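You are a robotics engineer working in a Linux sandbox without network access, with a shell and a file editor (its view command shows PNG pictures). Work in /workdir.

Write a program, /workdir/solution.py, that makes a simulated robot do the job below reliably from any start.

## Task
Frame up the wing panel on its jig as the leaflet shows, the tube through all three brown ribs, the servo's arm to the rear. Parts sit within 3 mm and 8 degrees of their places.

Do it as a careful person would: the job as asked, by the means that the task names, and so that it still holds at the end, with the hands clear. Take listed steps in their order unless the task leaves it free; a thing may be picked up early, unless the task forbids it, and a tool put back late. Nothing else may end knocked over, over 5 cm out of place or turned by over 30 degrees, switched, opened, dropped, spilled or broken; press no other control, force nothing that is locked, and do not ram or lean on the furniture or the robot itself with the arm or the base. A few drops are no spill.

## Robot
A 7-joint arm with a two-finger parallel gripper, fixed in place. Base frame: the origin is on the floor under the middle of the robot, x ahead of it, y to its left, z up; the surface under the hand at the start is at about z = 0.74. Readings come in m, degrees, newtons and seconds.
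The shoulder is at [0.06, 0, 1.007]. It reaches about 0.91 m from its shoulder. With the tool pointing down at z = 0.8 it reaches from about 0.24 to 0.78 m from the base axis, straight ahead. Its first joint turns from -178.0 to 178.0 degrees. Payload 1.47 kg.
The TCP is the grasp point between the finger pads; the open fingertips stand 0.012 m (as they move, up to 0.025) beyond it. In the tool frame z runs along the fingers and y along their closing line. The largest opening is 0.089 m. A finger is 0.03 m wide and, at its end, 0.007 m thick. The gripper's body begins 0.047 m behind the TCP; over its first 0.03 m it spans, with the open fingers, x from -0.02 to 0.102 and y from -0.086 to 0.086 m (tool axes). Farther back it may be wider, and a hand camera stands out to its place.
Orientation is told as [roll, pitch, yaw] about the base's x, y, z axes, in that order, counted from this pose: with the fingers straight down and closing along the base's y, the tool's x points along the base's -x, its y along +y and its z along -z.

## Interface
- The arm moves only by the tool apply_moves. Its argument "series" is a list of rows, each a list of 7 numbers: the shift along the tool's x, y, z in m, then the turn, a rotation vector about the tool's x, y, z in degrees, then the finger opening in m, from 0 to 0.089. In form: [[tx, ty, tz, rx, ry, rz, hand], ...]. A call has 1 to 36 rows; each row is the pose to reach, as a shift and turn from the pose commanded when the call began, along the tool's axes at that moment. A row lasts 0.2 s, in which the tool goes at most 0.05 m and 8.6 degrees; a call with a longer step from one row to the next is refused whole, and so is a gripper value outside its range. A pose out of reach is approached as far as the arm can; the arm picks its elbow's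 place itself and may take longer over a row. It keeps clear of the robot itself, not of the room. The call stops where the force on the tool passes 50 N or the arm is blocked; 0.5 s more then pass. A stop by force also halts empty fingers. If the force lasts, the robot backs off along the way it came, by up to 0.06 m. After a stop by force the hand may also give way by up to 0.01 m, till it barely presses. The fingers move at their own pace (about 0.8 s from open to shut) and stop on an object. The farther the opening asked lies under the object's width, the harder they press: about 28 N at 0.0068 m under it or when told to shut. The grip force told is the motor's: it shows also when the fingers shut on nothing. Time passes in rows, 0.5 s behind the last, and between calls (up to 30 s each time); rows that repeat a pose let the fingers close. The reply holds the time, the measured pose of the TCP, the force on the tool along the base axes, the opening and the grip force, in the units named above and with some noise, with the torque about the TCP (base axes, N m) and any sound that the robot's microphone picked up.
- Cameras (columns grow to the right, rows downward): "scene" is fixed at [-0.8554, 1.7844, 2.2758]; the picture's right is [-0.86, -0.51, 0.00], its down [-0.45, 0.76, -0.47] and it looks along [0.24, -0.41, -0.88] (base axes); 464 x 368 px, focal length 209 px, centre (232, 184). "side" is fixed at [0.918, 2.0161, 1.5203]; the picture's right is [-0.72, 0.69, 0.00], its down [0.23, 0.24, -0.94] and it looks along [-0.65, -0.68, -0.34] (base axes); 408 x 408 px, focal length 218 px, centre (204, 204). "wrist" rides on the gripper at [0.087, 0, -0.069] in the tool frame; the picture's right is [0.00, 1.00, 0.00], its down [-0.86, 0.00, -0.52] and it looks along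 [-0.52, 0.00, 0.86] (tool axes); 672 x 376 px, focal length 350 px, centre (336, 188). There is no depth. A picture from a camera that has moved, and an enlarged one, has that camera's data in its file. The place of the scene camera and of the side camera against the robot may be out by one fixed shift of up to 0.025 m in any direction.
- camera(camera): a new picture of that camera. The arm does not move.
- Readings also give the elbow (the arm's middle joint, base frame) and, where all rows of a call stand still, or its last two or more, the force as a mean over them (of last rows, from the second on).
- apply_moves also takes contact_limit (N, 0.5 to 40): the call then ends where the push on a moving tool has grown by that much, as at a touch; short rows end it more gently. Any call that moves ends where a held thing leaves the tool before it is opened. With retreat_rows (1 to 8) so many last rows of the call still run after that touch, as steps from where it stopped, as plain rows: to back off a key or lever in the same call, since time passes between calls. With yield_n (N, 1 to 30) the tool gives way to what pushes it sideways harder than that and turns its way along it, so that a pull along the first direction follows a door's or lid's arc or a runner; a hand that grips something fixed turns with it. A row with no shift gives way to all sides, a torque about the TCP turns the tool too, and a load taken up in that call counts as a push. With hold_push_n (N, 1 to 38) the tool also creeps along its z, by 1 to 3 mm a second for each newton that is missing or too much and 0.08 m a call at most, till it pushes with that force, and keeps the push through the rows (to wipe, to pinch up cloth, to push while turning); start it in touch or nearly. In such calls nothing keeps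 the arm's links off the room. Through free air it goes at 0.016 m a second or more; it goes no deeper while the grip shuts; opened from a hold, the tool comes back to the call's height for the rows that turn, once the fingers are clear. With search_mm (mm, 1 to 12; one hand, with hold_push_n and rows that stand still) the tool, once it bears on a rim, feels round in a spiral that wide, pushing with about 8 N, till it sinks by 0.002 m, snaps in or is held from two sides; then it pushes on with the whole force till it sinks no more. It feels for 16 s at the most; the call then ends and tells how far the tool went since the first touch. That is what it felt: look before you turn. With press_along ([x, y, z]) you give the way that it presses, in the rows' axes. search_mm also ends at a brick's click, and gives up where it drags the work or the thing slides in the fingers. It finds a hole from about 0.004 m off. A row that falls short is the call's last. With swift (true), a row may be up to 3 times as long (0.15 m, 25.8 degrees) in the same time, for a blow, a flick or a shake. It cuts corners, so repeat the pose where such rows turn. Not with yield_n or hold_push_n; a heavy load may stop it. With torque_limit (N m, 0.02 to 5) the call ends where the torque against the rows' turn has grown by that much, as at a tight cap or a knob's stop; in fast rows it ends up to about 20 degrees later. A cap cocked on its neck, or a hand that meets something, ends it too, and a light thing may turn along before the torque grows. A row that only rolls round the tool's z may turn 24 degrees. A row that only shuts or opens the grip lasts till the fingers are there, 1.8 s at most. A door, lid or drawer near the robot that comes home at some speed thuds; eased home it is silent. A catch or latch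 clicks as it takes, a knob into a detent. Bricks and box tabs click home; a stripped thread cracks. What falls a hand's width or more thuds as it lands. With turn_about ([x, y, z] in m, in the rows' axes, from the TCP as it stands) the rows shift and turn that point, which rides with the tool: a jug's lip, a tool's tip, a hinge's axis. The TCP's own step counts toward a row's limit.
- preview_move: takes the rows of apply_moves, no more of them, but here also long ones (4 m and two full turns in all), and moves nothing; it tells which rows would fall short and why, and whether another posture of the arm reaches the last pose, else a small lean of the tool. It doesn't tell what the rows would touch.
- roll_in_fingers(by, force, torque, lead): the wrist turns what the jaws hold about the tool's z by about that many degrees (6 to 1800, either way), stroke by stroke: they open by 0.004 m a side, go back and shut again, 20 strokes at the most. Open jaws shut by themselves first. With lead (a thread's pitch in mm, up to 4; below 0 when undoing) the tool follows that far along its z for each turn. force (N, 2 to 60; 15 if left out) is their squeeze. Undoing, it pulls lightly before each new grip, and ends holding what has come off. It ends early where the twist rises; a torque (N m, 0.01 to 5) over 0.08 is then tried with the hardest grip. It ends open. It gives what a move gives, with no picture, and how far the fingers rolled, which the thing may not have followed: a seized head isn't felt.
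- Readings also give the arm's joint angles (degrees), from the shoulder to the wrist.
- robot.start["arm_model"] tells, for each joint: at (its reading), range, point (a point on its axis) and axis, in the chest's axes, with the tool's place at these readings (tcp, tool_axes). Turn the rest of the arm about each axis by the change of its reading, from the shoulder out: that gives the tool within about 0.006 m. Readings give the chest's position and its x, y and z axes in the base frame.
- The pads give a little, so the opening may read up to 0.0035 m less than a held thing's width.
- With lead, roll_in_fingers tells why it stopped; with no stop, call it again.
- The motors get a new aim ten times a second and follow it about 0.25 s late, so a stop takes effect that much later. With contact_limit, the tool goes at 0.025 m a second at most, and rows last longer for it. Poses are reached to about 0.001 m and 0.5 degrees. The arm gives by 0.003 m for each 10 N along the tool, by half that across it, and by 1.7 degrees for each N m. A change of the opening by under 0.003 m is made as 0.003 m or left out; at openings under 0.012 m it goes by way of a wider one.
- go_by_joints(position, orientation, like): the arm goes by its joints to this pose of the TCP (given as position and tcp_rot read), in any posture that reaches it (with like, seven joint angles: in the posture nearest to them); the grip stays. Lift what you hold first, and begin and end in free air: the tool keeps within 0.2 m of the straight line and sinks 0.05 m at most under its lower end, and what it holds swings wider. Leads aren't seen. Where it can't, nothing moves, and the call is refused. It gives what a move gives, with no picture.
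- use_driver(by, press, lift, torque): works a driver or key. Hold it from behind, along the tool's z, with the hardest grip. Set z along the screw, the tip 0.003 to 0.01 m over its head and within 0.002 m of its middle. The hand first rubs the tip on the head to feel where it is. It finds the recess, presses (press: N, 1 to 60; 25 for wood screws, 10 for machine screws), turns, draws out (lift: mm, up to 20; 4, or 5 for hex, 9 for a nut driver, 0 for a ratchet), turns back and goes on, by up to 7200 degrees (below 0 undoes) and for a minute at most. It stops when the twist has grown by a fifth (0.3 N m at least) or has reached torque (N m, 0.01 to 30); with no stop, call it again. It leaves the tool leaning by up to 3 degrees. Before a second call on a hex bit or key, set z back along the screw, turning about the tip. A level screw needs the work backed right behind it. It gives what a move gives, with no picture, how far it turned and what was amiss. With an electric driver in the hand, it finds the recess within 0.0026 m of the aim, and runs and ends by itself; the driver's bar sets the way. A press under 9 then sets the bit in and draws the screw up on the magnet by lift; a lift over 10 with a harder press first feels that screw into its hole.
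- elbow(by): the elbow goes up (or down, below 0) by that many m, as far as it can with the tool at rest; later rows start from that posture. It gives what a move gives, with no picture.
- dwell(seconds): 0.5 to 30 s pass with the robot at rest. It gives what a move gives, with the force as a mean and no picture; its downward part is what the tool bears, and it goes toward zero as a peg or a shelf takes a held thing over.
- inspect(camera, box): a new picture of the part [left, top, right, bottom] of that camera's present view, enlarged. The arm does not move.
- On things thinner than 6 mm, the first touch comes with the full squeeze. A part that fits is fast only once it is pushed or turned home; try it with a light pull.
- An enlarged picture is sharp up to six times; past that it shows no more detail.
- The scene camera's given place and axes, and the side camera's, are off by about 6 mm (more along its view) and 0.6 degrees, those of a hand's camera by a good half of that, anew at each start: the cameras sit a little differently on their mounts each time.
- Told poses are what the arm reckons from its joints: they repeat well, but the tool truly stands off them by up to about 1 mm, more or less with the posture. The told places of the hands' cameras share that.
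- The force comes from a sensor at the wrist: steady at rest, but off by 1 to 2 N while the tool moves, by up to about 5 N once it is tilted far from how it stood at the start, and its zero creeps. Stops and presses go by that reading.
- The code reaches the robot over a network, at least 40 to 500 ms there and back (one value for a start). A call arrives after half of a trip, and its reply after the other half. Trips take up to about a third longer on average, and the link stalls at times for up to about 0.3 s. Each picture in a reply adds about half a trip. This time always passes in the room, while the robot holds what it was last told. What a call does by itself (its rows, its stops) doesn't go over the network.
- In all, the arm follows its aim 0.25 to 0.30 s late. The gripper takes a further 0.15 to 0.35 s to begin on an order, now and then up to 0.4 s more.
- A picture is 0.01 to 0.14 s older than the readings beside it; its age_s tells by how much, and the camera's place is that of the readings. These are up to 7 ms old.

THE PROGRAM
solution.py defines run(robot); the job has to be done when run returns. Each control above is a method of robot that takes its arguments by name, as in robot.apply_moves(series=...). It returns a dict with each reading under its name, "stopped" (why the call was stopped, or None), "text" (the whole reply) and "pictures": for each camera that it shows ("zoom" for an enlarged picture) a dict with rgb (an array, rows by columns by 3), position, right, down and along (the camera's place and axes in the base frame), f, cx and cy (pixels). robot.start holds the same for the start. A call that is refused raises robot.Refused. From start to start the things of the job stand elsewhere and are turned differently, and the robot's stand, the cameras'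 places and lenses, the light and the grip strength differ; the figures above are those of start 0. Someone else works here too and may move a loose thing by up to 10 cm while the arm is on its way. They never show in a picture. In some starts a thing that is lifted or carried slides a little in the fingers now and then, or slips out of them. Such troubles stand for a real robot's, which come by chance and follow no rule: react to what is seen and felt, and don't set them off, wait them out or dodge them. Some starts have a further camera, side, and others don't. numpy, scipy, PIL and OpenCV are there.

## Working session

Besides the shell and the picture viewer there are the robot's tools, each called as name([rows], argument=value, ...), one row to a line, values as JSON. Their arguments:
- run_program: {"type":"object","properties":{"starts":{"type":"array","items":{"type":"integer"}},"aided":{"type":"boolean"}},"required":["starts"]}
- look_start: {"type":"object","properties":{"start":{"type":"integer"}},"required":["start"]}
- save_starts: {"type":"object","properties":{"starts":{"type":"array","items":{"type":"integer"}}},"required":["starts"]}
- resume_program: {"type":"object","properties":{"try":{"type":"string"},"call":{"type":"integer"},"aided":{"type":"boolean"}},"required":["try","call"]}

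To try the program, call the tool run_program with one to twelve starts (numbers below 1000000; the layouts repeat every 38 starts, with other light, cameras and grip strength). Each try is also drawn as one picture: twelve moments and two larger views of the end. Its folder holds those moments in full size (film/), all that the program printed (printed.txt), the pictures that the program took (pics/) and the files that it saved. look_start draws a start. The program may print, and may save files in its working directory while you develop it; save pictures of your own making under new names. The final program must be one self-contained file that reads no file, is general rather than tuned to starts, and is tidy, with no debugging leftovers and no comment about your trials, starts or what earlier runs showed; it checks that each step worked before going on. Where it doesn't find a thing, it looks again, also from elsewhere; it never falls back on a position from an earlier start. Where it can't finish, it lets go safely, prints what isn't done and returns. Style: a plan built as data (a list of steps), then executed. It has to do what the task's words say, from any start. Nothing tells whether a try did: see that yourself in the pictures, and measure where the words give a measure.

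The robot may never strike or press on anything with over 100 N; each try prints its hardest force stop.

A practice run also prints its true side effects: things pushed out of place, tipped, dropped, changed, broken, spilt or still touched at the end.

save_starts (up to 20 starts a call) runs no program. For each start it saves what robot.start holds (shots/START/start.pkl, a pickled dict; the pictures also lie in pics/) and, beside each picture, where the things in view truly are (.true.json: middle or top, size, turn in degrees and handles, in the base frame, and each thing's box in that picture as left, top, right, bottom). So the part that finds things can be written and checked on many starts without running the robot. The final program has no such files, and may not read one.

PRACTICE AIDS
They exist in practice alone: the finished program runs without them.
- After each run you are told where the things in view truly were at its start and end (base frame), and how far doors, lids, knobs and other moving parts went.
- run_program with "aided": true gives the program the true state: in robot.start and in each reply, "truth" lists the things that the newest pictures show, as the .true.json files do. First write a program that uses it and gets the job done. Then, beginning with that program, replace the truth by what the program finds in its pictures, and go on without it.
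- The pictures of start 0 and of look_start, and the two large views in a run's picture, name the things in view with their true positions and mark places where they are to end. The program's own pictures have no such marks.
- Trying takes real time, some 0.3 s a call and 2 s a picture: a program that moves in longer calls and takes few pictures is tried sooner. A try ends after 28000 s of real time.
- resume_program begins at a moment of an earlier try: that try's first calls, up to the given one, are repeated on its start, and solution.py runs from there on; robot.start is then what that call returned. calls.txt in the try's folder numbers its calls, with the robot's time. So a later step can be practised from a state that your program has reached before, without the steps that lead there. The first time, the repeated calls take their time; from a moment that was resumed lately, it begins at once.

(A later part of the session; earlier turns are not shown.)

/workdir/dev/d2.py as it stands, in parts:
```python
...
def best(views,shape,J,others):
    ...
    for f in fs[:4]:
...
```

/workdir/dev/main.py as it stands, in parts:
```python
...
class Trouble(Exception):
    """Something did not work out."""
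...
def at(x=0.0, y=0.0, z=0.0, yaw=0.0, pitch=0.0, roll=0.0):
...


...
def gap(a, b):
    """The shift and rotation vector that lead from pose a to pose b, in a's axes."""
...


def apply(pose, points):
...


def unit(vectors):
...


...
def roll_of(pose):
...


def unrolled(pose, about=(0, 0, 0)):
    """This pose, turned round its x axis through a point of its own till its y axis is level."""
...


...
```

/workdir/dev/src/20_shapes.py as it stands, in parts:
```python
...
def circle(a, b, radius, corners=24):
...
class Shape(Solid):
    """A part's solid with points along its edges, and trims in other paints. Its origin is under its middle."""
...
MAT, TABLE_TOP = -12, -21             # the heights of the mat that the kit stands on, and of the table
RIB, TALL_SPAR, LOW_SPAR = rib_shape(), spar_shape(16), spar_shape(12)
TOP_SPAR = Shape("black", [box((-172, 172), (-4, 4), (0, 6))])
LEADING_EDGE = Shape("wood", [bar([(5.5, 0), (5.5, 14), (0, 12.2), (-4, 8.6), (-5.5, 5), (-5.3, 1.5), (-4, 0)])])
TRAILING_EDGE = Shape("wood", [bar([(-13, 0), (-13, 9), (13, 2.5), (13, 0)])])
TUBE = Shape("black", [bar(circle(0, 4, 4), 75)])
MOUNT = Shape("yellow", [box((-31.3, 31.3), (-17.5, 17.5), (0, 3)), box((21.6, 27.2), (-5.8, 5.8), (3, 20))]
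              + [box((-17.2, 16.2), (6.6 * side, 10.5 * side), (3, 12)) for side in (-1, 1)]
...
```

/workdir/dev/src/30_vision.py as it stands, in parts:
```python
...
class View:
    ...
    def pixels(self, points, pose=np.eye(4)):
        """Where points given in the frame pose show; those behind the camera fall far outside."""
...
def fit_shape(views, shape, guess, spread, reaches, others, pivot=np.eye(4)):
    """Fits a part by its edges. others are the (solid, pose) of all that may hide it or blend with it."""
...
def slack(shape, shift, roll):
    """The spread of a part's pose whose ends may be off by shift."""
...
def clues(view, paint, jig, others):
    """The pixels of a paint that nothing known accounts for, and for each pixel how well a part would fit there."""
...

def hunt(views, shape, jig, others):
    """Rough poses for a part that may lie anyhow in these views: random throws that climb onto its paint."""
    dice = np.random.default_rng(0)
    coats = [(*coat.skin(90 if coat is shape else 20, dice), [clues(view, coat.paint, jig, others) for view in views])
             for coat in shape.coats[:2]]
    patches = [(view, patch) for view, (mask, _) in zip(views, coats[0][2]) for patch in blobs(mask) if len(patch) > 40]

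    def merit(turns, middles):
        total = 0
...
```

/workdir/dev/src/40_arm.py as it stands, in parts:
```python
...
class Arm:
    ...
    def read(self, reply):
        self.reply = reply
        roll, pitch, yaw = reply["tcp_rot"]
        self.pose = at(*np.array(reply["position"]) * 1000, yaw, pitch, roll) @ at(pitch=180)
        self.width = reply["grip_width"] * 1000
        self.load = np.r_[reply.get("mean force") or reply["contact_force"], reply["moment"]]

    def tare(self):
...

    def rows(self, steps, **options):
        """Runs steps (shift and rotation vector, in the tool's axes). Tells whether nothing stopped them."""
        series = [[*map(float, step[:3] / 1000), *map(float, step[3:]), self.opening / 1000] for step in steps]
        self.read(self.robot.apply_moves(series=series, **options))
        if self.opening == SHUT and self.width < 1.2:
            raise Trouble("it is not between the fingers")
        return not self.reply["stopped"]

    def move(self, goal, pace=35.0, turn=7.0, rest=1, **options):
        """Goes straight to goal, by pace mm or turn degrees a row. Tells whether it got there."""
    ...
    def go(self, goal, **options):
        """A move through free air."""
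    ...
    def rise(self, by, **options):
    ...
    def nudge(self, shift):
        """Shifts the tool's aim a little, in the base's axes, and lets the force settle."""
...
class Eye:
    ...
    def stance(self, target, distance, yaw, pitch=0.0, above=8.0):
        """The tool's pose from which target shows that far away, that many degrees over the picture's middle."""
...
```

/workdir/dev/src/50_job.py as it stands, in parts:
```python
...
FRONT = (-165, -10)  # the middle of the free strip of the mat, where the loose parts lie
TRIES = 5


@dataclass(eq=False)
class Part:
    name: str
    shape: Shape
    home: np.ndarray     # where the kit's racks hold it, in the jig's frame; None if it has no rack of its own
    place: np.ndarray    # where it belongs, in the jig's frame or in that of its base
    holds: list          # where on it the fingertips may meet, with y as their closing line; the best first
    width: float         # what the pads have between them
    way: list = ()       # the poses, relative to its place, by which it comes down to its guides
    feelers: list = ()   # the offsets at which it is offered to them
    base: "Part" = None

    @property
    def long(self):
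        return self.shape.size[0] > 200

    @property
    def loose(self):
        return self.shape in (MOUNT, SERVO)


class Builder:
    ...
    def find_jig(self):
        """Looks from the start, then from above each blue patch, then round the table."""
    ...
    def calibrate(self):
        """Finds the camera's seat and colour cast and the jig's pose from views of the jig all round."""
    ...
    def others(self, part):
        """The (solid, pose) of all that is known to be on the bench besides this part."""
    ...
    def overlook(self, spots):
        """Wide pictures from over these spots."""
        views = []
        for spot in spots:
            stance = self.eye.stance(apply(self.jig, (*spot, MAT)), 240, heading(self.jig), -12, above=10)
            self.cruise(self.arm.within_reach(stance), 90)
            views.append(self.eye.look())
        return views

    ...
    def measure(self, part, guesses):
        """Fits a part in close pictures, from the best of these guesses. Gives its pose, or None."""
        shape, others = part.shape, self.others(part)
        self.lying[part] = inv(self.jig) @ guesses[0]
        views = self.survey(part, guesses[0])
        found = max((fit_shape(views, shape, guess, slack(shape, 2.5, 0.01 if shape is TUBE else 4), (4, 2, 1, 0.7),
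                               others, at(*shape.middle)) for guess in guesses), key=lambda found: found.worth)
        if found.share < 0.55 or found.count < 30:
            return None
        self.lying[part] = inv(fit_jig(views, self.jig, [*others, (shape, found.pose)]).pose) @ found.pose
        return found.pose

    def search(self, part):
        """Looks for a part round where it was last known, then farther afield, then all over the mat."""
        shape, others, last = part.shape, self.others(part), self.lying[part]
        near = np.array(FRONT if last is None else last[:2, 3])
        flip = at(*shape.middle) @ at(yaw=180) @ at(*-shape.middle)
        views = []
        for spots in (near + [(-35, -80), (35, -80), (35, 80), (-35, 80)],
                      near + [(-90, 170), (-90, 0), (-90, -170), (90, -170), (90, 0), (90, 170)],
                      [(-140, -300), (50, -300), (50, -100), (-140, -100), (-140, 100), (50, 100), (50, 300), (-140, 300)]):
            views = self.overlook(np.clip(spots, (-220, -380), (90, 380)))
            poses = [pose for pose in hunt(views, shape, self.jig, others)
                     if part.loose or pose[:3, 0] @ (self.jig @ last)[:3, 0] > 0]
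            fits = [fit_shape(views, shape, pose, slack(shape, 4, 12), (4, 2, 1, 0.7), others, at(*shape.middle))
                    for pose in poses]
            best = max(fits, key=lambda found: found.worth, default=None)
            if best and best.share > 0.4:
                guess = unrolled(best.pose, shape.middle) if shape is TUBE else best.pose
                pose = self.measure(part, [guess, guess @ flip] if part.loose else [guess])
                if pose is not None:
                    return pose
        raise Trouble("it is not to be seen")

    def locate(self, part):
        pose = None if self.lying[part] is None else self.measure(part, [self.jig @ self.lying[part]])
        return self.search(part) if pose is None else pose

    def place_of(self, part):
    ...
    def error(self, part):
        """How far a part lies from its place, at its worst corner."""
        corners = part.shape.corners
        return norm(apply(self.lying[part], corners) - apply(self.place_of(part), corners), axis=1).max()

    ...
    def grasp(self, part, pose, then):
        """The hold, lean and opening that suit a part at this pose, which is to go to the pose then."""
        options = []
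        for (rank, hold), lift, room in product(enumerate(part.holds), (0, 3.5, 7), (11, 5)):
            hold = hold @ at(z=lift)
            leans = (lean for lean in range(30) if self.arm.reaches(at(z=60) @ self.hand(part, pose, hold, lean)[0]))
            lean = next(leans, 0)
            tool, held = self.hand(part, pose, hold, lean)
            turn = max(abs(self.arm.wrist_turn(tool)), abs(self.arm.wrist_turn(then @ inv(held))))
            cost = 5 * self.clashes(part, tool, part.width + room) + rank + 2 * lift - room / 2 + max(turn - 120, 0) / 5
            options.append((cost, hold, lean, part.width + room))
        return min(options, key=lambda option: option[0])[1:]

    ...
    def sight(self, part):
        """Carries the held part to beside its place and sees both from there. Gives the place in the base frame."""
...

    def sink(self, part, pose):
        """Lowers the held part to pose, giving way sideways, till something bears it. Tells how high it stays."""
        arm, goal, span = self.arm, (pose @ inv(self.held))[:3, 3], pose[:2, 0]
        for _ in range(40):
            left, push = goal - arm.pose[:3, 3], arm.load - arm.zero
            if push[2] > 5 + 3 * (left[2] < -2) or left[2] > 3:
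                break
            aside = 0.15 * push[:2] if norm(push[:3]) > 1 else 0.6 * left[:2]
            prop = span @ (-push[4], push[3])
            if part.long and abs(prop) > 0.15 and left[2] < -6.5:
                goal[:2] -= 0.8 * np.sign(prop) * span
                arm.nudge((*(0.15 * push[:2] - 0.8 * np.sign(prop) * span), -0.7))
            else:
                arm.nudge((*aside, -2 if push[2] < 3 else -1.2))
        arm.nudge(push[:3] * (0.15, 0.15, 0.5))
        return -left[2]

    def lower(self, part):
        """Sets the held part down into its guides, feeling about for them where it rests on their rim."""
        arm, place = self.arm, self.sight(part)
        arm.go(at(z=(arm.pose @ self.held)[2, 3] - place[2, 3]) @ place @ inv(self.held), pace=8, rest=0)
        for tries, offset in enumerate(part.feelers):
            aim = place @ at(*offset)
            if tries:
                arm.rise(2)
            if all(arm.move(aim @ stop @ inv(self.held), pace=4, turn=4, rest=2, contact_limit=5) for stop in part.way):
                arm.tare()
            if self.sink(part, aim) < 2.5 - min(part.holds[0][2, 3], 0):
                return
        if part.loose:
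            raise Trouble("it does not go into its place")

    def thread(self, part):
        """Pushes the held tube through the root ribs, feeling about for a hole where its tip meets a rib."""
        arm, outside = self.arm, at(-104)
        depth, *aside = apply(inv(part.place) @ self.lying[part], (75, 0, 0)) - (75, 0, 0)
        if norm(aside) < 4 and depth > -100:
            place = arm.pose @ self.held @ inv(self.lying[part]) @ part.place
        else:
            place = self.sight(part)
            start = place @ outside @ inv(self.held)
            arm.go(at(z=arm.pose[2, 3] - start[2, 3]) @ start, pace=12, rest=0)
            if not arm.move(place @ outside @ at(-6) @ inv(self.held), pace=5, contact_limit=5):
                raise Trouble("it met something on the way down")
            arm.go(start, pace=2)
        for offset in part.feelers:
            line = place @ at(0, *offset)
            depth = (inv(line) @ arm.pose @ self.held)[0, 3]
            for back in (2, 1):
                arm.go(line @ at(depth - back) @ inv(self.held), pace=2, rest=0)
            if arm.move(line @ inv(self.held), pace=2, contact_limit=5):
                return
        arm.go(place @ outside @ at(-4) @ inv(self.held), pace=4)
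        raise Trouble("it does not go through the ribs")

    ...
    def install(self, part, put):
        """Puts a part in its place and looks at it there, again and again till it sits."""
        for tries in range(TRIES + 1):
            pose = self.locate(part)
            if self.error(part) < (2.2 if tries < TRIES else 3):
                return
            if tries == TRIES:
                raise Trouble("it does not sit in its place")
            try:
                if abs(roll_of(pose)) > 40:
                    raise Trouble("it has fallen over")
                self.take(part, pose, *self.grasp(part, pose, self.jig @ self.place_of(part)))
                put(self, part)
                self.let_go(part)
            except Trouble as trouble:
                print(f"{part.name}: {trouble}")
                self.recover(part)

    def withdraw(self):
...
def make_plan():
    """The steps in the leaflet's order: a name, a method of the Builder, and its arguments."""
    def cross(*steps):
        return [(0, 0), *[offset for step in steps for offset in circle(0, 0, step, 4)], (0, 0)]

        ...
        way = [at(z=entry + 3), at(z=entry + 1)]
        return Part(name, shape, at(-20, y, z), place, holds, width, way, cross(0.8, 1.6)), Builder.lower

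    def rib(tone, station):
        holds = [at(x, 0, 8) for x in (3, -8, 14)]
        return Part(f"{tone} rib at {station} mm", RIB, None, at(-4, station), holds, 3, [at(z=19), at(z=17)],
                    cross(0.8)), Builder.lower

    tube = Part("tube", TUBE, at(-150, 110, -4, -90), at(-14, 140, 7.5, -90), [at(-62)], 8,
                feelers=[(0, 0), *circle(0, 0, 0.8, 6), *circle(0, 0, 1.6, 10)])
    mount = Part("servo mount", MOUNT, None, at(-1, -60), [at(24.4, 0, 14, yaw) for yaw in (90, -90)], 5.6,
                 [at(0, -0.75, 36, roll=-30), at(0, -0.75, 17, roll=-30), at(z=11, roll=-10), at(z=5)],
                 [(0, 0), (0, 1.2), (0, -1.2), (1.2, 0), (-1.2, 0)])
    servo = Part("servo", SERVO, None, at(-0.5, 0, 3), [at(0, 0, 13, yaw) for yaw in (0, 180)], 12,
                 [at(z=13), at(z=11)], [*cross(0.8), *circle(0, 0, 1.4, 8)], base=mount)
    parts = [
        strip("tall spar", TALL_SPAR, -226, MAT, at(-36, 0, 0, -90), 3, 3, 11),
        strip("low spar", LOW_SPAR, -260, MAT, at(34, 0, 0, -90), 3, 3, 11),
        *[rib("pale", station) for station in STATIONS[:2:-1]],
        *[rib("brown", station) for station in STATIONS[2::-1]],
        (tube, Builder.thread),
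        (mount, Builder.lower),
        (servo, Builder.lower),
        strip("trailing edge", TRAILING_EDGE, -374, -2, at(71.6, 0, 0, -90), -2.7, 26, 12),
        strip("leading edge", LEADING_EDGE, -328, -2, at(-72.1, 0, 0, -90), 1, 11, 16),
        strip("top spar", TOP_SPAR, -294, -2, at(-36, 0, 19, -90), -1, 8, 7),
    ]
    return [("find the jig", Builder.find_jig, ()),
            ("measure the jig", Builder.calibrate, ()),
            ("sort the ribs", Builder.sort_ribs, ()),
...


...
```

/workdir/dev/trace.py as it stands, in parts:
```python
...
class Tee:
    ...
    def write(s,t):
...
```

```bash
cd /workdir/runs; head -95 020_start40/log.txt | cut -c1-130 | awk 'NR<=36 || NR>=60'
```

```text
JIG [671.65 -90.85 761.5   -0.04   0.01  -0.02] [-1.49  1.66  4.25 -0.22  0.01 -0.1 ] [0.92 1.   1.1 ]
BROWN [array([-109.,  227.]), array([ 56., 301.]), array([-109.,  338.])]
   fit[measure] n16 0.97 661 [ 0.24  0.09  0.15 -0.09 -0.05  0.04] T-m [-1.8  0.7 -0.8] yaw 0.0 tilt 0
   AT tall spar t 50 err 428.5 [ -19.72 -226.03  -11.39   -0.1     0.01    0.02] 
   GRASP [-20.   0.   3.] yaw 0 (0, 14)
   fit[take] n17 1.00 446 [ 0.    0.01  0.01  0.08  0.01 -0.06] T-m [-1.8  0.7 -0.8] yaw 0.0 tilt 0
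    tips c [ -39.23 -225.81   -3.91] F [ 0.2   0.1   0.3  -0.02  0.03  0.  ] w 13.7 
    tips c [ -39.43 -225.8    -9.61] F [ 0.    0.2   0.   -0.02  0.    0.  ] w 13.7 
   fit[sight] n18 1.00 171 [ 0.   -0.29  0.    0.   -0.   -0.09] T-m [-1.3  1.1 -1.1] yaw -90.0 tilt 1
   jig[sight] 0.92 351 [-0.13 -0.07 -0.21 -0.01  0.02  0.02]
    part c [-36.27  -0.32  13.34] F [ 0.12 -0.01  0.22  0.03  0.05  0.01] w 2.8 
    part c [-36.18  -0.23  12.31] F [ 0.09 -0.07  0.05  0.04  0.06  0.01] w 2.8 
    part   [-36.48  -0.03  10.11] F [ 0.19 -0.01  0.19 -0.03 -0.01  0.  ] w 2.8 
    part   [-36.38  -0.18   8.67] F [-0.37 -0.05  1.56 -0.02  0.02 -0.06] w 2.8 
    part   [-36.52  -0.13   8.44] F [-1.55  0.03  4.14  0.07  0.05 -0.05] w 2.8 
    part   [-36.52  -0.13   8.24] F [-3.32  0.3   7.35  0.1   0.12 -0.08] w 2.8 
    part   [-36.3   -0.03   8.14] F [-4.09  0.44  8.94  0.12  0.1  -0.08] w 3.1 
    part   [-37.18   0.37   8.11] F [-0.03 -0.06  0.15 -0.04  0.02 -0.04] w 2.8 
   SINK 8.5
    part c [-35.94  -0.96  14.08] F [-0.05 -0.11 -0.03 -0.03 -0.01  0.  ] w 2.8 
    part c [-35.88  -0.86  11.98] F [ 0.03 -0.06  0.02 -0.02 -0.01 -0.01] w 2.8 
    part   [-36.15  -1.76  10.37] F [ 0.04  0.23  1.22 -0.3   0.01 -0.02] w 2.8 
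    part   [-36.83  -0.03   8.4 ] F [-0.21 -0.17  1.   -0.04  0.02 -0.09] w 3.1 
    part   [-36.59  -0.18   6.87] F [-0.74 -0.07  0.89  0.08  0.   -0.19] w 3.1 
    part   [-36.65  -0.24   5.97] F [-1.12 -0.32  2.79  0.22  0.04 -0.21] w 3.1 
    part   [-36.45  -0.14   4.67] F [-1.88 -0.19  4.09  0.23  0.06 -0.21] w 3.1 
    part   [-36.4   -0.14   4.67] F [-1.33  0.53  5.18  0.21  0.04 -0.23] w 3.1 
    part   [-36.3   -0.24   4.67] F [-2.13  0.64  6.87  0.2   0.08 -0.23] w 3.1 
    part   [-36.29  -0.28   4.6 ] F [-2.61  0.15  9.47  0.2   0.08 -0.21] w 3.1 
    part   [-37.38   0.07   4.83] F [ 0.67 -0.22  2.36  0.01  0.04 -0.15] w 3.1 
   SINK 5.0
    part c [-34.66   0.09  13.91] F [ 0.05  0.01 -0.11 -0.01  0.    0.02] w 2.8 
    part c [-35.4   -0.12  12.37] F [-0.13 -0.02 -0.07 -0.03 -0.02  0.  ] w 2.8 
    part   [-35.4   -0.36  11.15] F [ 0.12  0.12  1.33 -0.22  0.03  0.02] w 2.8 
    part   [-35.3    0.8   10.58] F [ 0.1  -0.56  1.51 -0.32  0.   -0.01] w 2.8 
    part   [-35.8    1.34   9.15] F [ 0.29 -0.5   1.56 -0.24  0.02  0.03] w 2.8 
    part   [-37.1   -0.86   1.31] F [-1.49 -0.27  0.13 -0.01  0.08  0.  ] w 2.8 
    part   [-37.05  -0.85  -0.06] F [-1.73  0.25  1.69 -0.22  0.07  0.01] w 2.8 
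    part   [-36.95  -0.85  -0.16] F [-2.73  0.89  5.47 -0.21  0.1   0.01] w 2.8 
    part   [-37.05  -0.9    0.01] F [-0.22  0.4   1.17 -0.17  0.03  0.01] w 2.8 
   SINK -0.1
   fit[measure] n22 0.94 347 [-0.04  1.69  0.33 -1.21  0.29  0.14] T-m [-1.4  1.7 -0.9] yaw -90.0 tilt 0
   AT tall spar t 148 err 0.8 [-35.9   -0.54   0.37  -0.76  -0.01 -89.98] [ 0.54  0.1   0.37 -0.76 -0.01  0.02]
DONE tall spar t 148 real 273
   fit[measure] n26 0.96 463 [ 0.08  0.02 -0.58  0.09  0.14  0.  ] T-m [-1.6  0.8 -0.1] yaw 0.0 tilt 0
   AT low spar t 158 err 488.7 [ -20.53 -260.27  -11.31   -0.07    0.18   -0.05] 
   GRASP [-20.   0.   3.] yaw 0 (0, 14)
   fit[take] n27 0.99 517 [ 0.01  0.13  0.02 -0.    0.01 -0.  ] T-m [-1.6  0.7 -0.1] yaw 0.0 tilt 0
    tips c [ -40.37 -260.02   -4.64] F [-0.1   0.05 -0.09  0.    0.01  0.  ] w 14.8 
    tips c [ -39.47 -259.12  -10.24] F [-0.2   0.05  0.01  0.    0.01 -0.01] w 14.8 
   fit[sight] n28 0.98 192 [ 0.   -0.33  0.    0.   -0.   -0.05] T-m [-1.4  1.5 -0.4] yaw -90.0 tilt 0
   jig[sight] 0.93 295 [ 0.35 -0.03 -0.37 -0.03  0.01  0.04]
    part c [34.32 -0.41 13.88] F [ 0.07  0.16  0.09 -0.01  0.02  0.  ] w 2.8 
    part c [34.32 -0.5  11.88] F [ 0.16  0.1  -0.18  0.02  0.03  0.  ] w 2.8 
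    part   [34.22 -0.2   9.98] F [-0.05 -0.13  0.28 -0.01 -0.02  0.  ] w 2.8 
    part   [34.47 -0.56  8.85] F [-0.35 -0.01  1.93 -0.06 -0.02  0.01] w 2.8 
    part   [34.57 -0.56  8.85] F [-2.07  0.26  5.65  0.15  0.03  0.04] w 2.8 
    part   [34.61 -0.56  8.85] F [-1.33  0.89  6.54  0.09  0.02  0.01] w 2.8 
    part   [34.61 -0.56  8.85] F [-2.11  1.02  7.96  0.06  0.03  0.03] w 2.8 
    part   [34.72 -0.61  8.81] F [-2.21  0.86  9.16 -0.16  0.02 -0.01] w 2.8 
    part   [34.3  -0.61  8.81] F [ 1.06  0.    3.43 -0.22 -0.05  0.05] w 2.8 
   SINK 9.2
    part c [34.27 -0.76 13.78] F [-0.01  0.1   0.05 -0.04 -0.02  0.  ] w 2.8 
    part c [34.27 -0.86 11.88] F [-0.05  0.11 -0.01 -0.05 -0.03  0.  ] w 2.8 
    part   [34.07 -0.66  9.68] F [ 0.04  0.15  0.06 -0.02  0.03  0.  ] w 2.8 
    part   [34.3  -0.86  8.75] F [-0.55  0.14  1.46 -0.08  0.03  0.04] w 2.8 
    part   [34.3  -0.86  8.65] F [-2.14  0.6   4.74 -0.21  0.07  0.03] w 2.8 
    part   [34.04 -0.9   8.28] F [-1.58 -0.08  4.56 -0.25  0.06  0.07] w 2.8 
    part   [34.2  -0.7   8.08] F [-2.72 -0.6   5.31 -0.25  0.07  0.1 ] w 3.1 
    part   [33.98 -0.55  6.32] F [-2.23 -1.32  5.76 -0.32  0.03  0.12] w 3.1 
    part   [33.59 -0.85  5.62] F [ 0.8  -2.31  2.95 -0.27 -0.02  0.1 ] w 3.1 
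    part   [32.78 -0.07  1.25] F [-0.36 -2.79  1.4   0.15  0.06  0.  ] w 2.8 
```

```bash
cd /workdir/runs; sed -n '38,72p' 020_start51/calls.txt | cut -c1-140; echo; sed -n '44,66p' 020_start40/calls.txt | cut -c1-140
```

```text
38 50.0 s camera
39 52.4 s apply_moves
40 52.5 s camera
41 54.1 s apply_moves
42 54.2 s camera
43 56.2 s apply_moves
44 57.5 s apply_moves
45 59.0 s apply_moves
46 59.2 s camera
47 61.0 s apply_moves
48 62.5 s apply_moves
49 63.8 s apply_moves
50 65.0 s dwell
51 66.3 s apply_moves
52 67.6 s apply_moves
53 70.5 s apply_moves
54 74.0 s apply_moves
55 75.1 s dwell
56 75.3 s camera
57 76.5 s apply_moves
58 78.8 s apply_moves
59 80.1 s apply_moves
60 81.4 s apply_moves
61 82.7 s apply_moves
62 84.0 s apply_moves
63 85.3 s apply_moves
64 86.6 s apply_moves
65 87.9 s apply_moves
66 89.2 s apply_moves
67 90.5 s apply_moves
68 91.8 s apply_moves
69 92.9 s apply_moves
70 94.6 s apply_moves
71 95.9 s apply_moves
72 97.2 s apply_moves

44 52.9 s apply_moves
45 54.4 s apply_moves
46 54.5 s camera
47 56.2 s apply_moves
48 57.6 s apply_moves
49 59.1 s apply_moves
50 60.1 s dwell
51 61.6 s apply_moves
52 62.8 s apply_moves
53 68.2 s apply_moves
54 69.3 s dwell
55 69.4 s camera
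56 70.5 s apply_moves
57 72.8 s apply_moves
58 74.0 s apply_moves
59 75.2 s apply_moves
60 76.4 s apply_moves
61 77.7 s apply_moves
62 78.9 s apply_moves
63 80.1 s apply_moves
64 81.3 s apply_moves
65 82.4 s apply_moves
66 83.6 s apply_moves
```

```bash
cd /workdir; cat > solution.py <<'E'
import numpy as np
def run(robot):
    r=robot.start;p0=np.array(r['position'])*1000;print(p0,r['time'],r['contact_force'])
    for k in range(2):
        r=robot.apply_moves(series=[[0,0,0,0,0,0,0]]*3,hold_push_n=8,search_mm=3)
        print((np.array(r['position'])*1000-p0).round(2),r['tcp_rot'],r['time'],r['contact_force'],r['moment'],r['grip_width'],r['stopped'],r['text'][-400:])
E
```

```text
(no output)
```

resume_program(try="020_start51", call=68)

```text
start 51: the program ran to its end; ended at 113 s after 2 calls; force stops 0; side effects: wg main is still touched; picture: runs/022_start51/film.png
truly, at the start (base frame, m): tall slotted spar middle [0.6, -0.266, 0.757], turned 0.0 degrees; low slotted spar middle [0.6, -0.3, 0.755], turned 0.0 degrees; root rib middle [0.511, 0.298, 0.761], turned -90.0 degrees; root rib middle [0.676, 0.261, 0.761], turned -90.0 degrees; root rib middle [0.511, 0.187, 0.761], turned -90.0 degrees; wing rib middle [0.511, 0.335, 0.761], turned -90.0 degrees; wing rib middle [0.511, 0.261, 0.761], turned -90.0 degrees; wing rib middle [0.511, 0.224, 0.761], turned -90.0 degrees; wing rib middle [0.676, 0.335, 0.761], turned -90.0 degrees; wing rib middle [0.676, 0.298, 0.761], turned -90.0 degrees; wing rib middle [0.676, 0.224, 0.761], turned -90.0 degrees; carbon joiner tube middle [0.47, 0.07, 0.761], turned -90.0 degrees; servo mount middle [0.422, 0.017, 0.759], turned -170.0 degrees; wing servo middle [0.421, -0.231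, 0.764], turned 175.0 degrees; carbon top spar middle [0.6, -0.334, 0.762], turned 0.0 degrees; leading edge strip middle [0.6, -0.368, 0.766], turned 0.0 degrees
truly, at the end (base frame, m): tall slotted spar middle [0.576, -0.055, 0.769], turned -94.0 degrees; low slotted spar middle [0.6, -0.3, 0.755], turned 0.0 degrees; root rib middle [0.511, 0.298, 0.761], turned -90.0 degrees; root rib middle [0.676, 0.261, 0.761], turned -90.0 degrees; root rib middle [0.511, 0.187, 0.761], turned -90.0 degrees; wing rib middle [0.511, 0.335, 0.761], turned -90.0 degrees; wing rib middle [0.511, 0.261, 0.761], turned -90.0 degrees; wing rib middle [0.511, 0.224, 0.761], turned -90.0 degrees; wing rib middle [0.676, 0.335, 0.761], turned -90.0 degrees; wing rib middle [0.676, 0.298, 0.761], turned -90.0 degrees; wing rib middle [0.676, 0.224, 0.761], turned -90.0 degrees; carbon joiner tube middle [0.47, 0.07, 0.761], turned -90.0 degrees; servo mount middle [0.422, 0.017, 0.759], turned -170.0 degrees; carbon top spar middle [0.6, -0.334, 0.762], turned 0.0 degrees; leading edge strip middle [0.6, -0.368, 0.766], turned 0.0 degrees; trailing edge strip middle [0.6, -0.414, 0.763], turned 0.0 degrees
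[582.4 -20.2 792.5] 91.8 [2.2, 1.0, 0.4]
[-5.  -4.9 -3.5] [0.6, -0.6, 88.1] 103.1 [1.4, -0.3, -0.2] [0.0, -0.05, -0.22] 0.0032 None 0.26, -0.13, 6.98]
moment: [0.0, -0.05, -0.22]
grip_width: 0.0032
gripper_force: 24.8
joint angles: [26.3, 28.0, -30.8, 115.8, 21.8, 42.4, 73.8]
elbow: [0.231, 0.0543, 1.2452]
joints allow a turn about the tool's z of: [120.0, -300.0]
the tool went since the first touch: [-0.0051, -0.0043, -0.0034]
chest position: [-0.0, -0.0, 1.0069]
chest axes: [[1.0, 0.0, 0.0], [0.0, 1.0, 0.0], [0.0, 0.0, 1.0]]
[ -5.5 -13.9  -5.1] [0.5, -0.5, 86.2] 112.6 [2.1, -0.2, 6.3] [-0.18, -0.06, -0.04] 0.0027 None  7.56]
moment: [-0.18, -0.06, -0.04]
grip_width: 0.0027
gripper_force: 25.2
joint angles: [25.5, 28.2, -30.9, 116.0, 22.1, 42.0, 74.5]
elbow: [0.2319, 0.0519, 1.244]
joints allow a turn about the tool's z of: [120.0, -300.0]
the tool went since the first touch: [-0.0013, -0.0091, -0.0004]
chest position: [-0.0001, -0.0, 1.0069]
chest axes: [[1.0, 0.0, 0.0001], [0.0, 1.0, 0.0], [-0.0001, 0.0, 1.0]]
```

resume_program(try="020_start40", call=64)

```text
start 40: the program ran to its end; ended at 99 s after 2 calls; force stops 0; side effects: wg main is still touched; picture: runs/023_start40/film.png
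truly, at the start (base frame, m): tall slotted spar middle [0.65, -0.316, 0.757], turned 0.0 degrees; low slotted spar middle [0.65, -0.35, 0.755], turned 0.0 degrees; wing rib middle [0.726, 0.174, 0.761], turned -90.0 degrees; carbon joiner tube middle [0.52, 0.02, 0.761], turned -90.0 degrees; servo mount middle [0.476, -0.151, 0.759], turned -78.0 degrees; wing servo middle [0.499, -0.238, 0.764], turned 28.0 degrees; carbon top spar middle [0.65, -0.384, 0.762], turned 0.0 degrees; leading edge strip middle [0.65, -0.418, 0.766], turned 0.0 degrees; trailing edge strip middle [0.65, -0.464, 0.763], turned 0.0 degrees; green kit board middle [0.65, -0.09, 0.751], turned -90.0 degrees; wing jig middle [0.67, -0.09, 0.759], turned -90.0 degrees
truly, at the end (base frame, m): tall slotted spar middle [0.633, -0.089, 0.769], turned -90.0 degrees; low slotted spar middle [0.65, -0.35, 0.755], turned 0.0 degrees; carbon joiner tube middle [0.52, 0.02, 0.761], turned -90.0 degrees; carbon top spar middle [0.65, -0.384, 0.762], turned 0.0 degrees; leading edge strip middle [0.65, -0.418, 0.766], turned 0.0 degrees; trailing edge strip middle [0.65, -0.464, 0.763], turned 0.0 degrees; green kit board middle [0.65, -0.09, 0.751], turned -90.0 degrees; wing jig middle [0.67, -0.09, 0.759], turned -90.0 degrees; wing panel leaflet middle [0.997, -0.075, 0.873], turned -82.0 degrees; motor arm middle [0.783, 0.164, 0.434], turned -90.0 degrees
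[634.8 -70.8 796.8] 81.3 [0.1, 0.0, 0.0]
[-1.1 -1.4 -8.6] [-0.1, 1.0, 90.0] 88.9 [0.6, 0.4, 0.6] [0.05, 0.03, 0.01] 0.0028 stopped in row 3: it sank and bears again, or is held from two sides; the commanded pose is now the measured one 6, 101.7, 11.0, 45.2, 76.0]
elbow: [0.2671, 0.01, 1.2198]
joints allow a turn about the tool's z of: [120.0, -290.0]
the tool went since the first touch: [-0.0018, -0.0016, -0.0051]
chest position: [-0.0001, 0.0001, 1.0069]
chest axes: [[1.0, 0.0, 0.0], [0.0, 1.0, 0.0], [0.0, 0.0, 1.0]]
stopped in row 3: it sank and bears again, or is held from two sides; the commanded pose is now the measured one
[-1.6  0.4 -9.1] [-1.2, 1.7, 89.7] 98.5 [0.5, -0.9, 0.1] [-0.02, 0.02, 0.18] 0.0031 stopped in row 3: it sank and bears again, or is held from two sides; the commanded pose is now the measured one 2, 10.7, 43.2, 76.9]
elbow: [0.2649, 0.0131, 1.223]
joints allow a turn about the tool's z of: [120.0, -290.0]
the tool went since the first touch: [-0.0007, 0.0019, -0.0003]
chest position: [-0.0001, 0.0001, 1.0069]
chest axes: [[1.0, 0.0001, 0.0], [-0.0001, 1.0, 0.0], [0.0, 0.0, 1.0]]
stopped in row 3: it sank and bears again, or is held from two sides; the commanded pose is now the measured one
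```

```bash
cd /workdir/runs; tail -8 020_start45/log.txt | cut -c1-200; tail -12 020_start45/calls.txt; for s in 55 61 41 39 56; do echo == $s; grep -n -B5 -A12 'not between\|left the' 020_start$s/log.txt | cut -c1-170 | head -30; done
```

```text
    part   [71.46 -0.6   2.73] F [ 0.69 -1.07  3.5  -0.03 -0.02  0.  ] w 26.0 
   SINK 3.0
   fit[measure] n132 0.95 197 [-0.68 -0.01 -0.11 -8.2   0.12  0.09] T-m [-0.7  0.4 -3.3] yaw -90.0 tilt 0
   AT trailing edge t 960 err 4.9 [ 70.92   0.17   2.77  -8.27  -0.07 -89.99] [-0.17 -0.68  2.77 -8.27 -0.07  0.  ]
   GRASP [-20.    0.    0.8] yaw 0 (0, 31)
trailing edge: the arm did not get through (out of reach)
Could not put in the trailing edge: the arm did not get through (out of reach).
Not done: put in the trailing edge; put in the leading edge; put in the top spar; clear the hand
697 952.1 s apply_moves
698 954.2 s apply_moves
699 954.3 s camera
700 955.9 s apply_moves
701 956.0 s camera
702 958.5 s apply_moves
703 958.7 s camera
704 960.4 s apply_moves
705 960.5 s camera
706 962.3 s apply_moves
707 963.4 s apply_moves
708 964.7 s apply_moves
== 55
28-   AT low spar t 129 err 487.9 [ -19.8  -260.02  -11.41   -0.04   -0.22   -0.12] 
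29-   GRASP [-20.   0.   3.] yaw 0 (0, 14)
30-   fit[take] n27 0.94 505 [ 0.01 -0.06  0.02 -0.    0.01  0.12] T-m [ 0.7 -0.5 -0.8] yaw 0.0 tilt 0
31-    tips c [ -40.65 -260.02   -3.79] F [-0.08 -0.09  0.11  0.03  0.02  0.  ] w 14.8 
32-    tips c [ -40.6  -260.2    -9.59] F [-0.58 -0.09  0.11  0.03 -0.05  0.  ] w 14.8 
33:    part   [ -20.33 -260.16   34.96] F [ 0.22 -0.09  0.41  0.02  0.08  0.01] w 0.0 stopped in row 3: the held thing left the tool; the commande
34:low spar: it is not between the fingers
35-   fit[measure] n31 0.00 0 [ 0.  0.  0. -0. -0.  0.] T-m [  0.4  -0.4 -47.6] yaw 0.0 tilt 0
36-   fit[search] 0.82 820 [  36.69 -265.39  -14.33  -39.77    0.04   -0.2 ]
37-   fit[search] 0.94 987 [ -72.65 -259.81  -12.11    0.36    0.     -0.22]
38-   fit[search] 0.92 916 [  28.77 -260.19  -12.1     0.38   -0.01   -0.22]
39-   fit[measure] n39 0.76 352 [ 0.01 -0.1   0.22 -0.24 -0.06  0.04] T-m [52.8 -0.6 -0.8] yaw 0.0 tilt 0
40-   AT low spar t 179 err 514.2 [ -71.78 -260.38  -11.02    0.11   -0.     -0.14] 
41-   GRASP [-20.   0.   3.] yaw 0 (0, 14)
42-   fit[take] n40 0.86 464 [ 0.01 -0.03  0.02 -0.    0.01  0.05] T-m [52.8 -0.6 -0.8] yaw 0.0 tilt 0
43-    tips c [ -93.02 -260.23   -3.15] F [-0.18  0.31  0.51 -0.03  0.01  0.  ] w 14.8 
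44-    tips c [ -92.4  -259.77   -9.85] F [ 0.12  0.31  0.31 -0.03  0.06  0.01] w 14.8 
45-   fit[sight] n41 1.00 201 [ 0.    0.59  0.   -0.   -0.    0.1 ] T-m [  1.4 -53.2  -1.1] yaw -90.0 tilt 0
46-   jig[sight] 0.92 312 [-0.44  0.25 -0.05 -0.   -0.01 -0.03]
== 61
234-   AT pale rib at 40 mm t 538 err 351.0 [-108.87  374.71  -11.36    0.04   -0.23   -0.02] 
235-   GRASP [-8.  0.  8.] yaw 0 (0, 14)
236-   fit[take] n66 0.94 100 [-0.13  0.24 -0.   -0.   -0.01  0.08] T-m [-0.4 -0.6 -1.5] yaw -90.0 tilt 0
237-    tips c [-116.54  374.34    2.09] F [-1.05 -0.03  0.15  0.02 -0.18  0.02] w 14.8 
238-    tips c [-117.44  374.43   -4.31] F [-0.95 -0.23  0.25  0.04 -0.19  0.02] w 14.8 
239:    part   [-109.52  374.83   40.24] F [-1.05 -0.43 -0.05  0.06 -0.19  0.02] w 0.0 stopped in row 4: the held thing left the tool; the commande
240:pale rib at 40 mm: it is not between the fingers
241-   fit[measure] n68 0.00 0 [ 0. -0.  0. -0.  0.  0.] T-m [ -0.9  -0.6 -53.1] yaw -90.0 tilt 0
242-   fit[search] 0.58 217 [-130.21  375.25   -9.15    0.53   -3.98   -0.36]
243-   fit[search] 0.60 246 [-130.25  374.6    -9.6    -2.19   -3.83   -0.15]
244-   fit[search] 0.63 218 [-128.7   374.49   -9.87   -2.83   -2.01   -0.15]
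245-   fit[search] 0.92 370 [-109.62  375.1   -11.35    0.36   -0.01   -0.34]
246-   fit[search] 0.94 376 [-109.7   375.11  -11.36    0.37   -0.09   -0.34]
247-   fit[search] 0.90 408 [-109.69  375.    -11.5    -0.33   -0.1    -0.3 ]
248-   fit[search] 0.86 355 [-110.31  375.13  -11.28    0.4    -0.44   -0.35]
249-   fit[search] 0.68 292 [ -87.93  374.89    9.2  -179.5     6.14   -0.32]
250-   fit[measure] n74 0.94 152 [-0.27 -0.16  0.49 -0.33 -0.28  0.02] T-m [-0.4 -0.6 -2. ] yaw -90.0 tilt 0
251-   AT pale rib at 40 mm t 573 err 351.9 [-109.97  374.95  -10.86    0.04   -0.37   -0.33] 
252-   GRASP [-8.  0.  8.] yaw 0 (0, 14)
== 41
5-   GRASP [-20.   0.   3.] yaw 0 (0, 14)
6-   fit[take] n17 0.99 453 [0.   0.3  0.01 0.07 0.01 0.02] T-m [ 1.2 -1.3 -0.6] yaw 0.0 tilt 0
7-    tips c [ -39.89 -225.91   -3.48] F [-0.1  -0.1   0.3   0.01 -0.02  0.01] w 13.5 
8-    tips c [ -39.46 -224.91   -9.07] F [ 0.1  -0.4   0.2   0.06  0.    0.01] w 13.5 
9-    part   [ -20.35 -225.32    0.18] F [-0.3  -0.3   0.2   0.05 -0.04  0.  ] w 0.0 
10:tall spar: it is not between the fingers
11-   fit[measure] n21 0.95 445 [  0.02  -0.53 -11.92   0.18  -0.16  -0.36] T-m [ 1.5 -1.  -0.6] yaw 0.0 tilt 0
12-   AT tall spar t 102 err 428.5 [ -20.15 -226.05  -11.5     0.22   -0.13   -0.07] 
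13-   GRASP [-20.   0.   3.] yaw 0 (0, 14)
14-   fit[take] n22 1.00 451 [ 0.   -0.12  0.01  0.06  0.01  0.07] T-m [ 1.5 -0.9 -0.6] yaw 0.0 tilt 0
15-    tips c [ -40.22 -225.64   -3.89] F [-0.3  -0.5   0.2   0.07 -0.05  0.01] w 14.7 
16-    tips c [ -40.31 -225.62   -8.49] F [-0.2  -0.3   0.    0.04 -0.04  0.01] w 14.7 
17-   fit[sight] n23 1.00 174 [-0.    0.71  0.    0.   -0.    0.02] T-m [ 1.1 -1.8 -0.8] yaw -90.0 tilt 0
18-   jig[sight] 0.94 352 [-0.03 -0.05  0.07 -0.01  0.03  0.01]
19-    part c [-36.07   0.16  13.9 ] F [-0.15  0.32  0.37 -0.1  -0.03  0.01] w 2.7 
20-    part c [-35.76   0.06  12.2 ] F [ 0.06  0.09  0.47 -0.01  0.03  0.01] w 2.7 
21-    part   [-35.66   0.06   9.8 ] F [-0.25 -0.25  0.08  0.03 -0.02  0.  ] w 2.7 
22-    part   [-36.18   0.21   8.76] F [-0.06  0.03  0.78  0.01 -0.06  0.03] w 2.7 
== 39
507-   GRASP [-20.    0.    4.3] yaw 0 (0, 37)
508-   fit[take] n147 0.98 123 [ 0.   -0.21  0.03  0.02  0.02 -0.2 ] T-m [ 0.4 -1.4 -2.5] yaw -90.0 tilt 0
509-    tips c [73.68 21.05 13.11] F [ 0.08  0.05 -0.14 -0.01  0.01  0.01] w 36.6 
510-    tips c [71.87 20.44  6.5 ] F [-0.12  0.05 -0.04 -0.01 -0.02  0.01] w 36.6 
511-    tips   [72.05 20.44  6.76] F [-0.14 -0.02  0.38  0.02 -0.02  0.  ] w 0.0 
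512:trailing edge: it is not between the fingers
513-   fit[measure] n151 0.95 214 [-0.77  0.08 -1.17  4.41  0.04  0.14] T-m [ 0.3 -1.3 -1.7] yaw -90.0 tilt 0
514-   AT trailing edge t 1367 err 2.3 [ 70.54   0.18   1.12  -2.59   0.04 -89.9 ] [-0.18 -1.06  1.12 -2.59  0.04  0.11]
515-   GRASP [-20.    0.    0.8] yaw 0 (0, 37)
516-   fit[take] n152 0.88 103 [ 0.   -0.01  0.04  0.02  0.01 -0.28] T-m [ 0.3 -1.3 -1.7] yaw -90.0 tilt 0
517-    tips c [71.13 20.84  8.13] F [-0.12 -0.05 -0.04  0.   -0.02  0.  ] w 36.6 
518-    tips c [71.06 21.5   2.53] F [-0.02  0.05  0.16  0.    0.    0.  ] w 36.6 
519-trailing edge: the fingers did not get hold of it
520-   fit[measure] n156 0.94 207 [-0.18  1.71 -0.5   0.54  0.01  0.05] T-m [ 0.2 -1.8 -1.3] yaw -90.0 tilt 0
521-   AT trailing edge t 1395 err 1.6 [ 71.56  -0.28   0.96  -2.06   0.05 -89.97] [ 0.28 -0.04  0.96 -2.06  0.05  0.03]
522-DONE trailing edge t 1395 real 2838
523-   fit[measure] n160 0.97 257 [ 1.07  0.54  0.19  0.36 -0.1   0.14] T-m [ 0.  -2.1 -0.4] yaw 0.0 tilt 0
524-   AT leading edge t 1407 err 519.2 [ -19.7  -328.66   -0.97    0.36   -0.08    0.12] 
== 56
479-   GRASP [-20.    0.    4.3] yaw 0 (0, 37)
480-   fit[take] n125 0.99 114 [ 0.    0.21  0.02  0.01  0.01 -0.06] 
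481-    tips c [73.42 20.39 12.21] F [ 0.02  0.01  0.38  0.   -0.01  0.02] w 36.9 
482-    tips c [72.13 20.84  6.61] F [ 0.02 -0.09  0.18  0.02 -0.01  0.02] w 36.9 
483-    tips   [72.26 20.84  6.85] F [ 0.   -0.03  0.62 -0.01  0.    0.01] w 0.0 
484:trailing edge: it is not between the fingers
485-   fit[measure] n129 0.89 205 [ 0.34 -0.62  1.3  -8.13  0.32  0.05] 
486-   AT trailing edge t 1009 err 7.4 [ 70.42   0.     3.5  -14.68   0.18 -90.  ] [ -0.    -1.18   3.5  -14.68   0.18   0.02]
487-   GRASP [-20.    0.    4.3] yaw 0 (0, 37)
488-trailing edge: the arm did not get through (out of reach)
489-Could not put in the trailing edge: the arm did not get through (out of reach).
490-Not done: put in the trailing edge; put in the leading edge; put in the top spar; clear the hand
```

```bash
cd /workdir/dev; cp -r src src_v2; python3 - <<'E'
import re
p='src/50_job.py';s=open(p).read()
def rep(a,b):
    global s
    assert s.count(a)==1,(s.count(a),a)
    s=s.replace(a,b)
rep('''TRIES = 5
''','''TRIES = 5
SEATED = 2.5        # a part that is borne no higher than this over its place has gone in
''')
rep('''    feelers: list = ()   # the offsets at which it is offered to them
''','''    feelers: list = ((0, 0),)  # the offsets at which it is offered to them
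    strokes: list = ()   # the offsets to which it is rubbed where it sticks on their rim
''')
rep('''        found = max((fit_shape(views, shape, guess, slack(shape, 2.5, 0.01 if shape is TUBE else 4), (4, 2, 1, 0.7),
                               others, at(*shape.middle)) for guess in guesses), key=lambda found: found.worth)''',
'''        found = max((fit_shape(views, shape, guess, slack(shape, 2.5, 0.01 if shape in BARS else 4), (4, 2, 1, 0.7),
                               others, at(*shape.middle)) for guess in guesses), key=lambda found: found.worth)''')
rep('''                guess = unrolled(best.pose, shape.middle) if shape is TUBE else best.pose
''','''                level = shape is TUBE or shape in BARS and abs(roll_of(best.pose)) < 20
                guess = unrolled(best.pose, shape.middle) if level else best.pose
''')
rep('''    def locate(self, part):''','''    def find_ends(self, part, pose):
        """Looks along the whole of a long part, which may have been taken for a stretch of itself."""
        spots = apply(inv(self.jig) @ pose, [(x, 30, 0) for x in (-170, -60, 60, 170)])[:, :2]
        shift = lengthwise(self.overlook(spots), part.shape, pose, self.jig, self.others(part))
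        again = self.measure(part, [pose @ at(shift)]) if abs(shift) > 2 else pose
        return pose @ at(shift) if again is None else again

    def locate(self, part):''')
rep('''            stance = self.eye.stance(apply(self.jig, (*spot, MAT)), 240,''','''            stance = self.eye.stance(apply(self.jig, (*np.clip(spot, (-220, -380), (130, 380)), MAT)), 240,''')
rep('''views = self.overlook(np.clip(spots, (-220, -380), (90, 380)))''','''views = self.overlook(spots)''')
rep('''        """How far a part lies from its place, at its worst corner."""
        corners = part.shape.corners
        return norm(apply(self.lying[part], corners) - apply(self.place_of(part), corners), axis=1).max()''',
'''        """How far a part's middle lies from its place, or its turn, with 8 degrees counting as 3 mm."""
        middle = at(*part.shape.middle)
        off = gap(self.place_of(part) @ middle, self.lying[part] @ middle)
        return max(norm(off[:3]), norm(off[3:]) * 3 / 8)''')
rep('''        for (rank, hold), lift, room in product(enumerate(part.holds), (0, 3.5, 7), (11, 5)):
            hold = hold @ at(z=lift)
''','''        for (rank, hold), room in product(enumerate(part.holds), (11, 5)):
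''')
rep("+ rank + 2 * lift - room / 2","+ rank - room / 2")
a=s.index('    def sink(');b=s.index('    def thread(')
s=s[:a]+'''    def sink(self, part, pose):
        """Lowers the held part to pose, giving way sideways, till something bears it. Tells how high it stays."""
        arm, goal = self.arm, (pose @ inv(self.held))[:3, 3]
        for _ in range(40):
            left, push = goal - arm.pose[:3, 3], arm.push()
            if push[2] > 5 + 3 * (left[2] < -2) or left[2] > 5:
                break
            aside = 0.15 * push[:2] if norm(push) > 1 else 0.6 * left[:2]
            arm.nudge((*aside, -2 if push[2] < 3 else -1.2))
        arm.nudge(push * (0.15, 0.15, 0.5))
        return -left[2]

    def rub(self, part, pose):
        """Rubs the held part to and fro about pose, where something bears it. Tells whether it dropped."""
        arm = self.arm
        for stroke in part.strokes:
            goal = (pose @ at(*stroke) @ inv(self.held))[:3, 3]
            for _ in range(16):
                left, push = goal - arm.pose[:3, 3], arm.push()
                way = unit(left[:2])
                if left[2] > 1.2:
                    return True
                if norm(left[:2]) < 0.6 or push[:2] @ way < -8:
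                    break
                arm.nudge((*(1.2 * way), np.clip(0.4 * (push[2] - 5), -2, 1)))
        return False

    def lower(self, part):
        """Sets the held part down into its guides, feeling about for them where it rests on their rim."""
        arm, place = self.arm, self.sight(part)

        def here(height):
            return at(*((arm.pose @ self.held)[:2, 3] - place[:2, 3]), height) @ place

        arm.go(at(z=(arm.pose @ self.held)[2, 3] - place[2, 3]) @ place @ inv(self.held), pace=8, rest=0)
        for tries, offset in enumerate(part.feelers):
            aim = place @ at(*offset)
            if tries:
                arm.rise(2)
            if all(arm.move(aim @ stop @ inv(self.held), pace=4, turn=4, rest=2, contact_limit=5) for stop in part.way):
                arm.tare()
            height = self.sink(part, aim)
            while height > SEATED and self.rub(part, here(height)):
                height = self.sink(part, here(0))
            if height <= SEATED:
                self.held = self.held if part.loose else inv(arm.pose) @ place
                return
        if part.shape is not RIB or height > 6:
            raise Trouble("it does not go into its place")
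        arm.nudge(arm.push() * (0.15, 0.15, 0.5))

'''+s[b:]
rep('''            try:
                if abs(roll_of(pose)) > 40:''','''            try:
                if part.long and tries:
                    pose = self.find_ends(part, pose)
                if abs(roll_of(pose)) > 40:''')
a=s.index('    def cross(');b=s.index('    tube = Part(')
s=s[:a]+'''    def cross(*sizes):
        return [offset for x, y in sizes for offset in ((x, 0), (-x, 0), (0, y), (0, -y))] + [(0, 0)]

    def strip(name, shape, y, z, place, tips, width, entry):
        holds = [at(x, 0, tip) for tip in tips for x in (-20, 20, -60, 60, -100, 100)]
        way = [at(z=entry + 3), at(z=entry + 1)]
        strokes = cross((0, 2), (0, 4)) if shape is TOP_SPAR else cross((2, 2), (4, 3.5), (8, 2))
        return Part(name, shape, at(-20, y, z), place, holds, width, way, strokes=strokes), Builder.lower

    def rib(tone, station):
        holds = [at(x, 0, tip) for tip in (8, 11.5, 15) for x in (3, -8, 14)]
        return Part(f"{tone} rib at {station} mm", RIB, None, at(-4, station), holds, 3, [at(z=19), at(z=17)],
                    strokes=cross((1.5, 1.5), (3, 2.5))), Builder.lower

'''+s[b:]
rep('''[at(-62)], 8,''','''[at(-62), at(-62, 0, 2)], 8,''')
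rep('''[at(24.4, 0, 14, yaw) for yaw in (90, -90)]''','''[at(24.4, 0, tip, yaw) for tip in (14, 16.5) for yaw in (90, -90)]''')
rep('''[at(0, 0, 13, yaw) for yaw in (0, 180)]''','''[at(0, 0, tip, yaw) for tip in (13, 16.5, 20) for yaw in (0, 180)]''')
rep('''[*cross(0.8), *circle(0, 0, 1.4, 8)]''','''[(0, 0), *cross((0.8, 0.8)), *circle(0, 0, 1.4, 8)]''')
rep("at(-36, 0, 0, -90), 3, 3, 11)","at(-36, 0, 0, -90), (3, 7), 3, 11)")
rep("at(34, 0, 0, -90), 3, 3, 11)","at(34, 0, 0, -90), (3, 6), 3, 11)")
rep("at(71.6, 0, 0, -90), -2.7, 26, 12)","at(71.3, 0, 0, -90), (-1.2, 0.3), 26, 11)")
rep("at(-72.1, 0, 0, -90), 1, 11, 16)","at(-71.9, 0, 0, -90), (1, 3), 11, 16)")
rep("at(-36, 0, 19, -90), -1, 8, 7)","at(-36, 0, 19, -90), (-1, 1.5), 8, 7)")
open(p,'w').write(s)
p='src/40_arm.py';s=open(p).read()
rep('''        self.load = np.r_[reply.get("mean force") or reply["contact_force"], reply["moment"]]
''','''        self.load = np.r_[reply.get("mean force") or reply["contact_force"], reply["moment"]]
''')
rep('''    def rows(self, steps''','''    def push(self):
        """The force on the tool."""
        return (self.load - self.zero)[:3]

    def rows(self, steps''')
open(p,'w').write(s)
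p='src/20_shapes.py';s=open(p).read()
rep('''MOUNT = Shape(''','''BARS = TOP_SPAR, LEADING_EDGE, TRAILING_EDGE, TUBE  # their outlines do not tell their roll
MOUNT = Shape(''')
open(p,'w').write(s)
p='src/30_vision.py';s=open(p).read()
rep('''def hunt(views''','''def lengthwise(views, shape, pose, jig, others):
    """The least shift along itself by which a long part covers as much of its paint and as little else as it can."""
    half, xs = int(shape.size[0] / 2), np.arange(-400, 401)
    ridge = np.outer(xs, (1, 0, 0)) + (0, 0, shape.size[2] - 1)
    votes = np.zeros(len(xs))
    for view in views:
        _, nearness = clues(view, shape.paint, jig, others)
        columns, rows = np.int32(view.pixels(ridge, pose).round().clip(0, np.array(nearness.shape[::-1]) - 1)).T
        votes += np.select([nearness[rows, columns] > 0.55, abs(nearness[rows, columns] - 0.3) > 1e-4], [1, -1])
    scores, shifts = np.convolve(np.sign(votes), np.ones(2 * half + 1), "valid"), xs[half:-half]
    return shifts[np.argmax(scores - 0.1 * abs(shifts))]


def hunt(views''')
open(p,'w').write(s)
E
grep -n "3.5, 7\|lift" src/50_job.py
cat > t6.py <<'E'
def test(robot):
    plan=make_plan()
    b=Builder(robot,[a[0] for _,_,a in plan if a])
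    b.find_jig();b.calibrate()
    for name,action,args in plan:
        if args and args[0].long and args[0].shape in (TALL_SPAR,LOW_SPAR):
            p=args[0]
            for sh_ in (0,):
                pose=b.locate(p)
                spots = apply(inv(b.jig) @ pose, [(x, 30, 0) for x in (-170, -60, 60, 170)])[:, :2]
                vs=b.overlook(spots)
                print(' ENDS',[(s,int(lengthwise(vs,p.shape,pose@at(s),b.jig,b.others(p)))) for s in (0,-3,3,-8,8,-50,50,120)])
            action(b,*args)
    for name,action,args in plan:
        if args and args[0].long and args[0].shape in BARS:
            p=args[0];pose=b.locate(p)
            spots = apply(inv(b.jig) @ pose, [(x, 30, 0) for x in (-170, -60, 60, 170)])[:, :2]
            vs=b.overlook(spots)
            print(' ENDS',[(s,int(lengthwise(vs,p.shape,pose@at(s),b.jig,b.others(p)))) for s in (0,-3,3,-8,8,-50,50,120)])
    b.withdraw()
E
./build.sh dbg.py t6.py trace.py
```

```text
384:        """Opens the fingers and lifts them away. The part counts as lying where they left it."""
built
```

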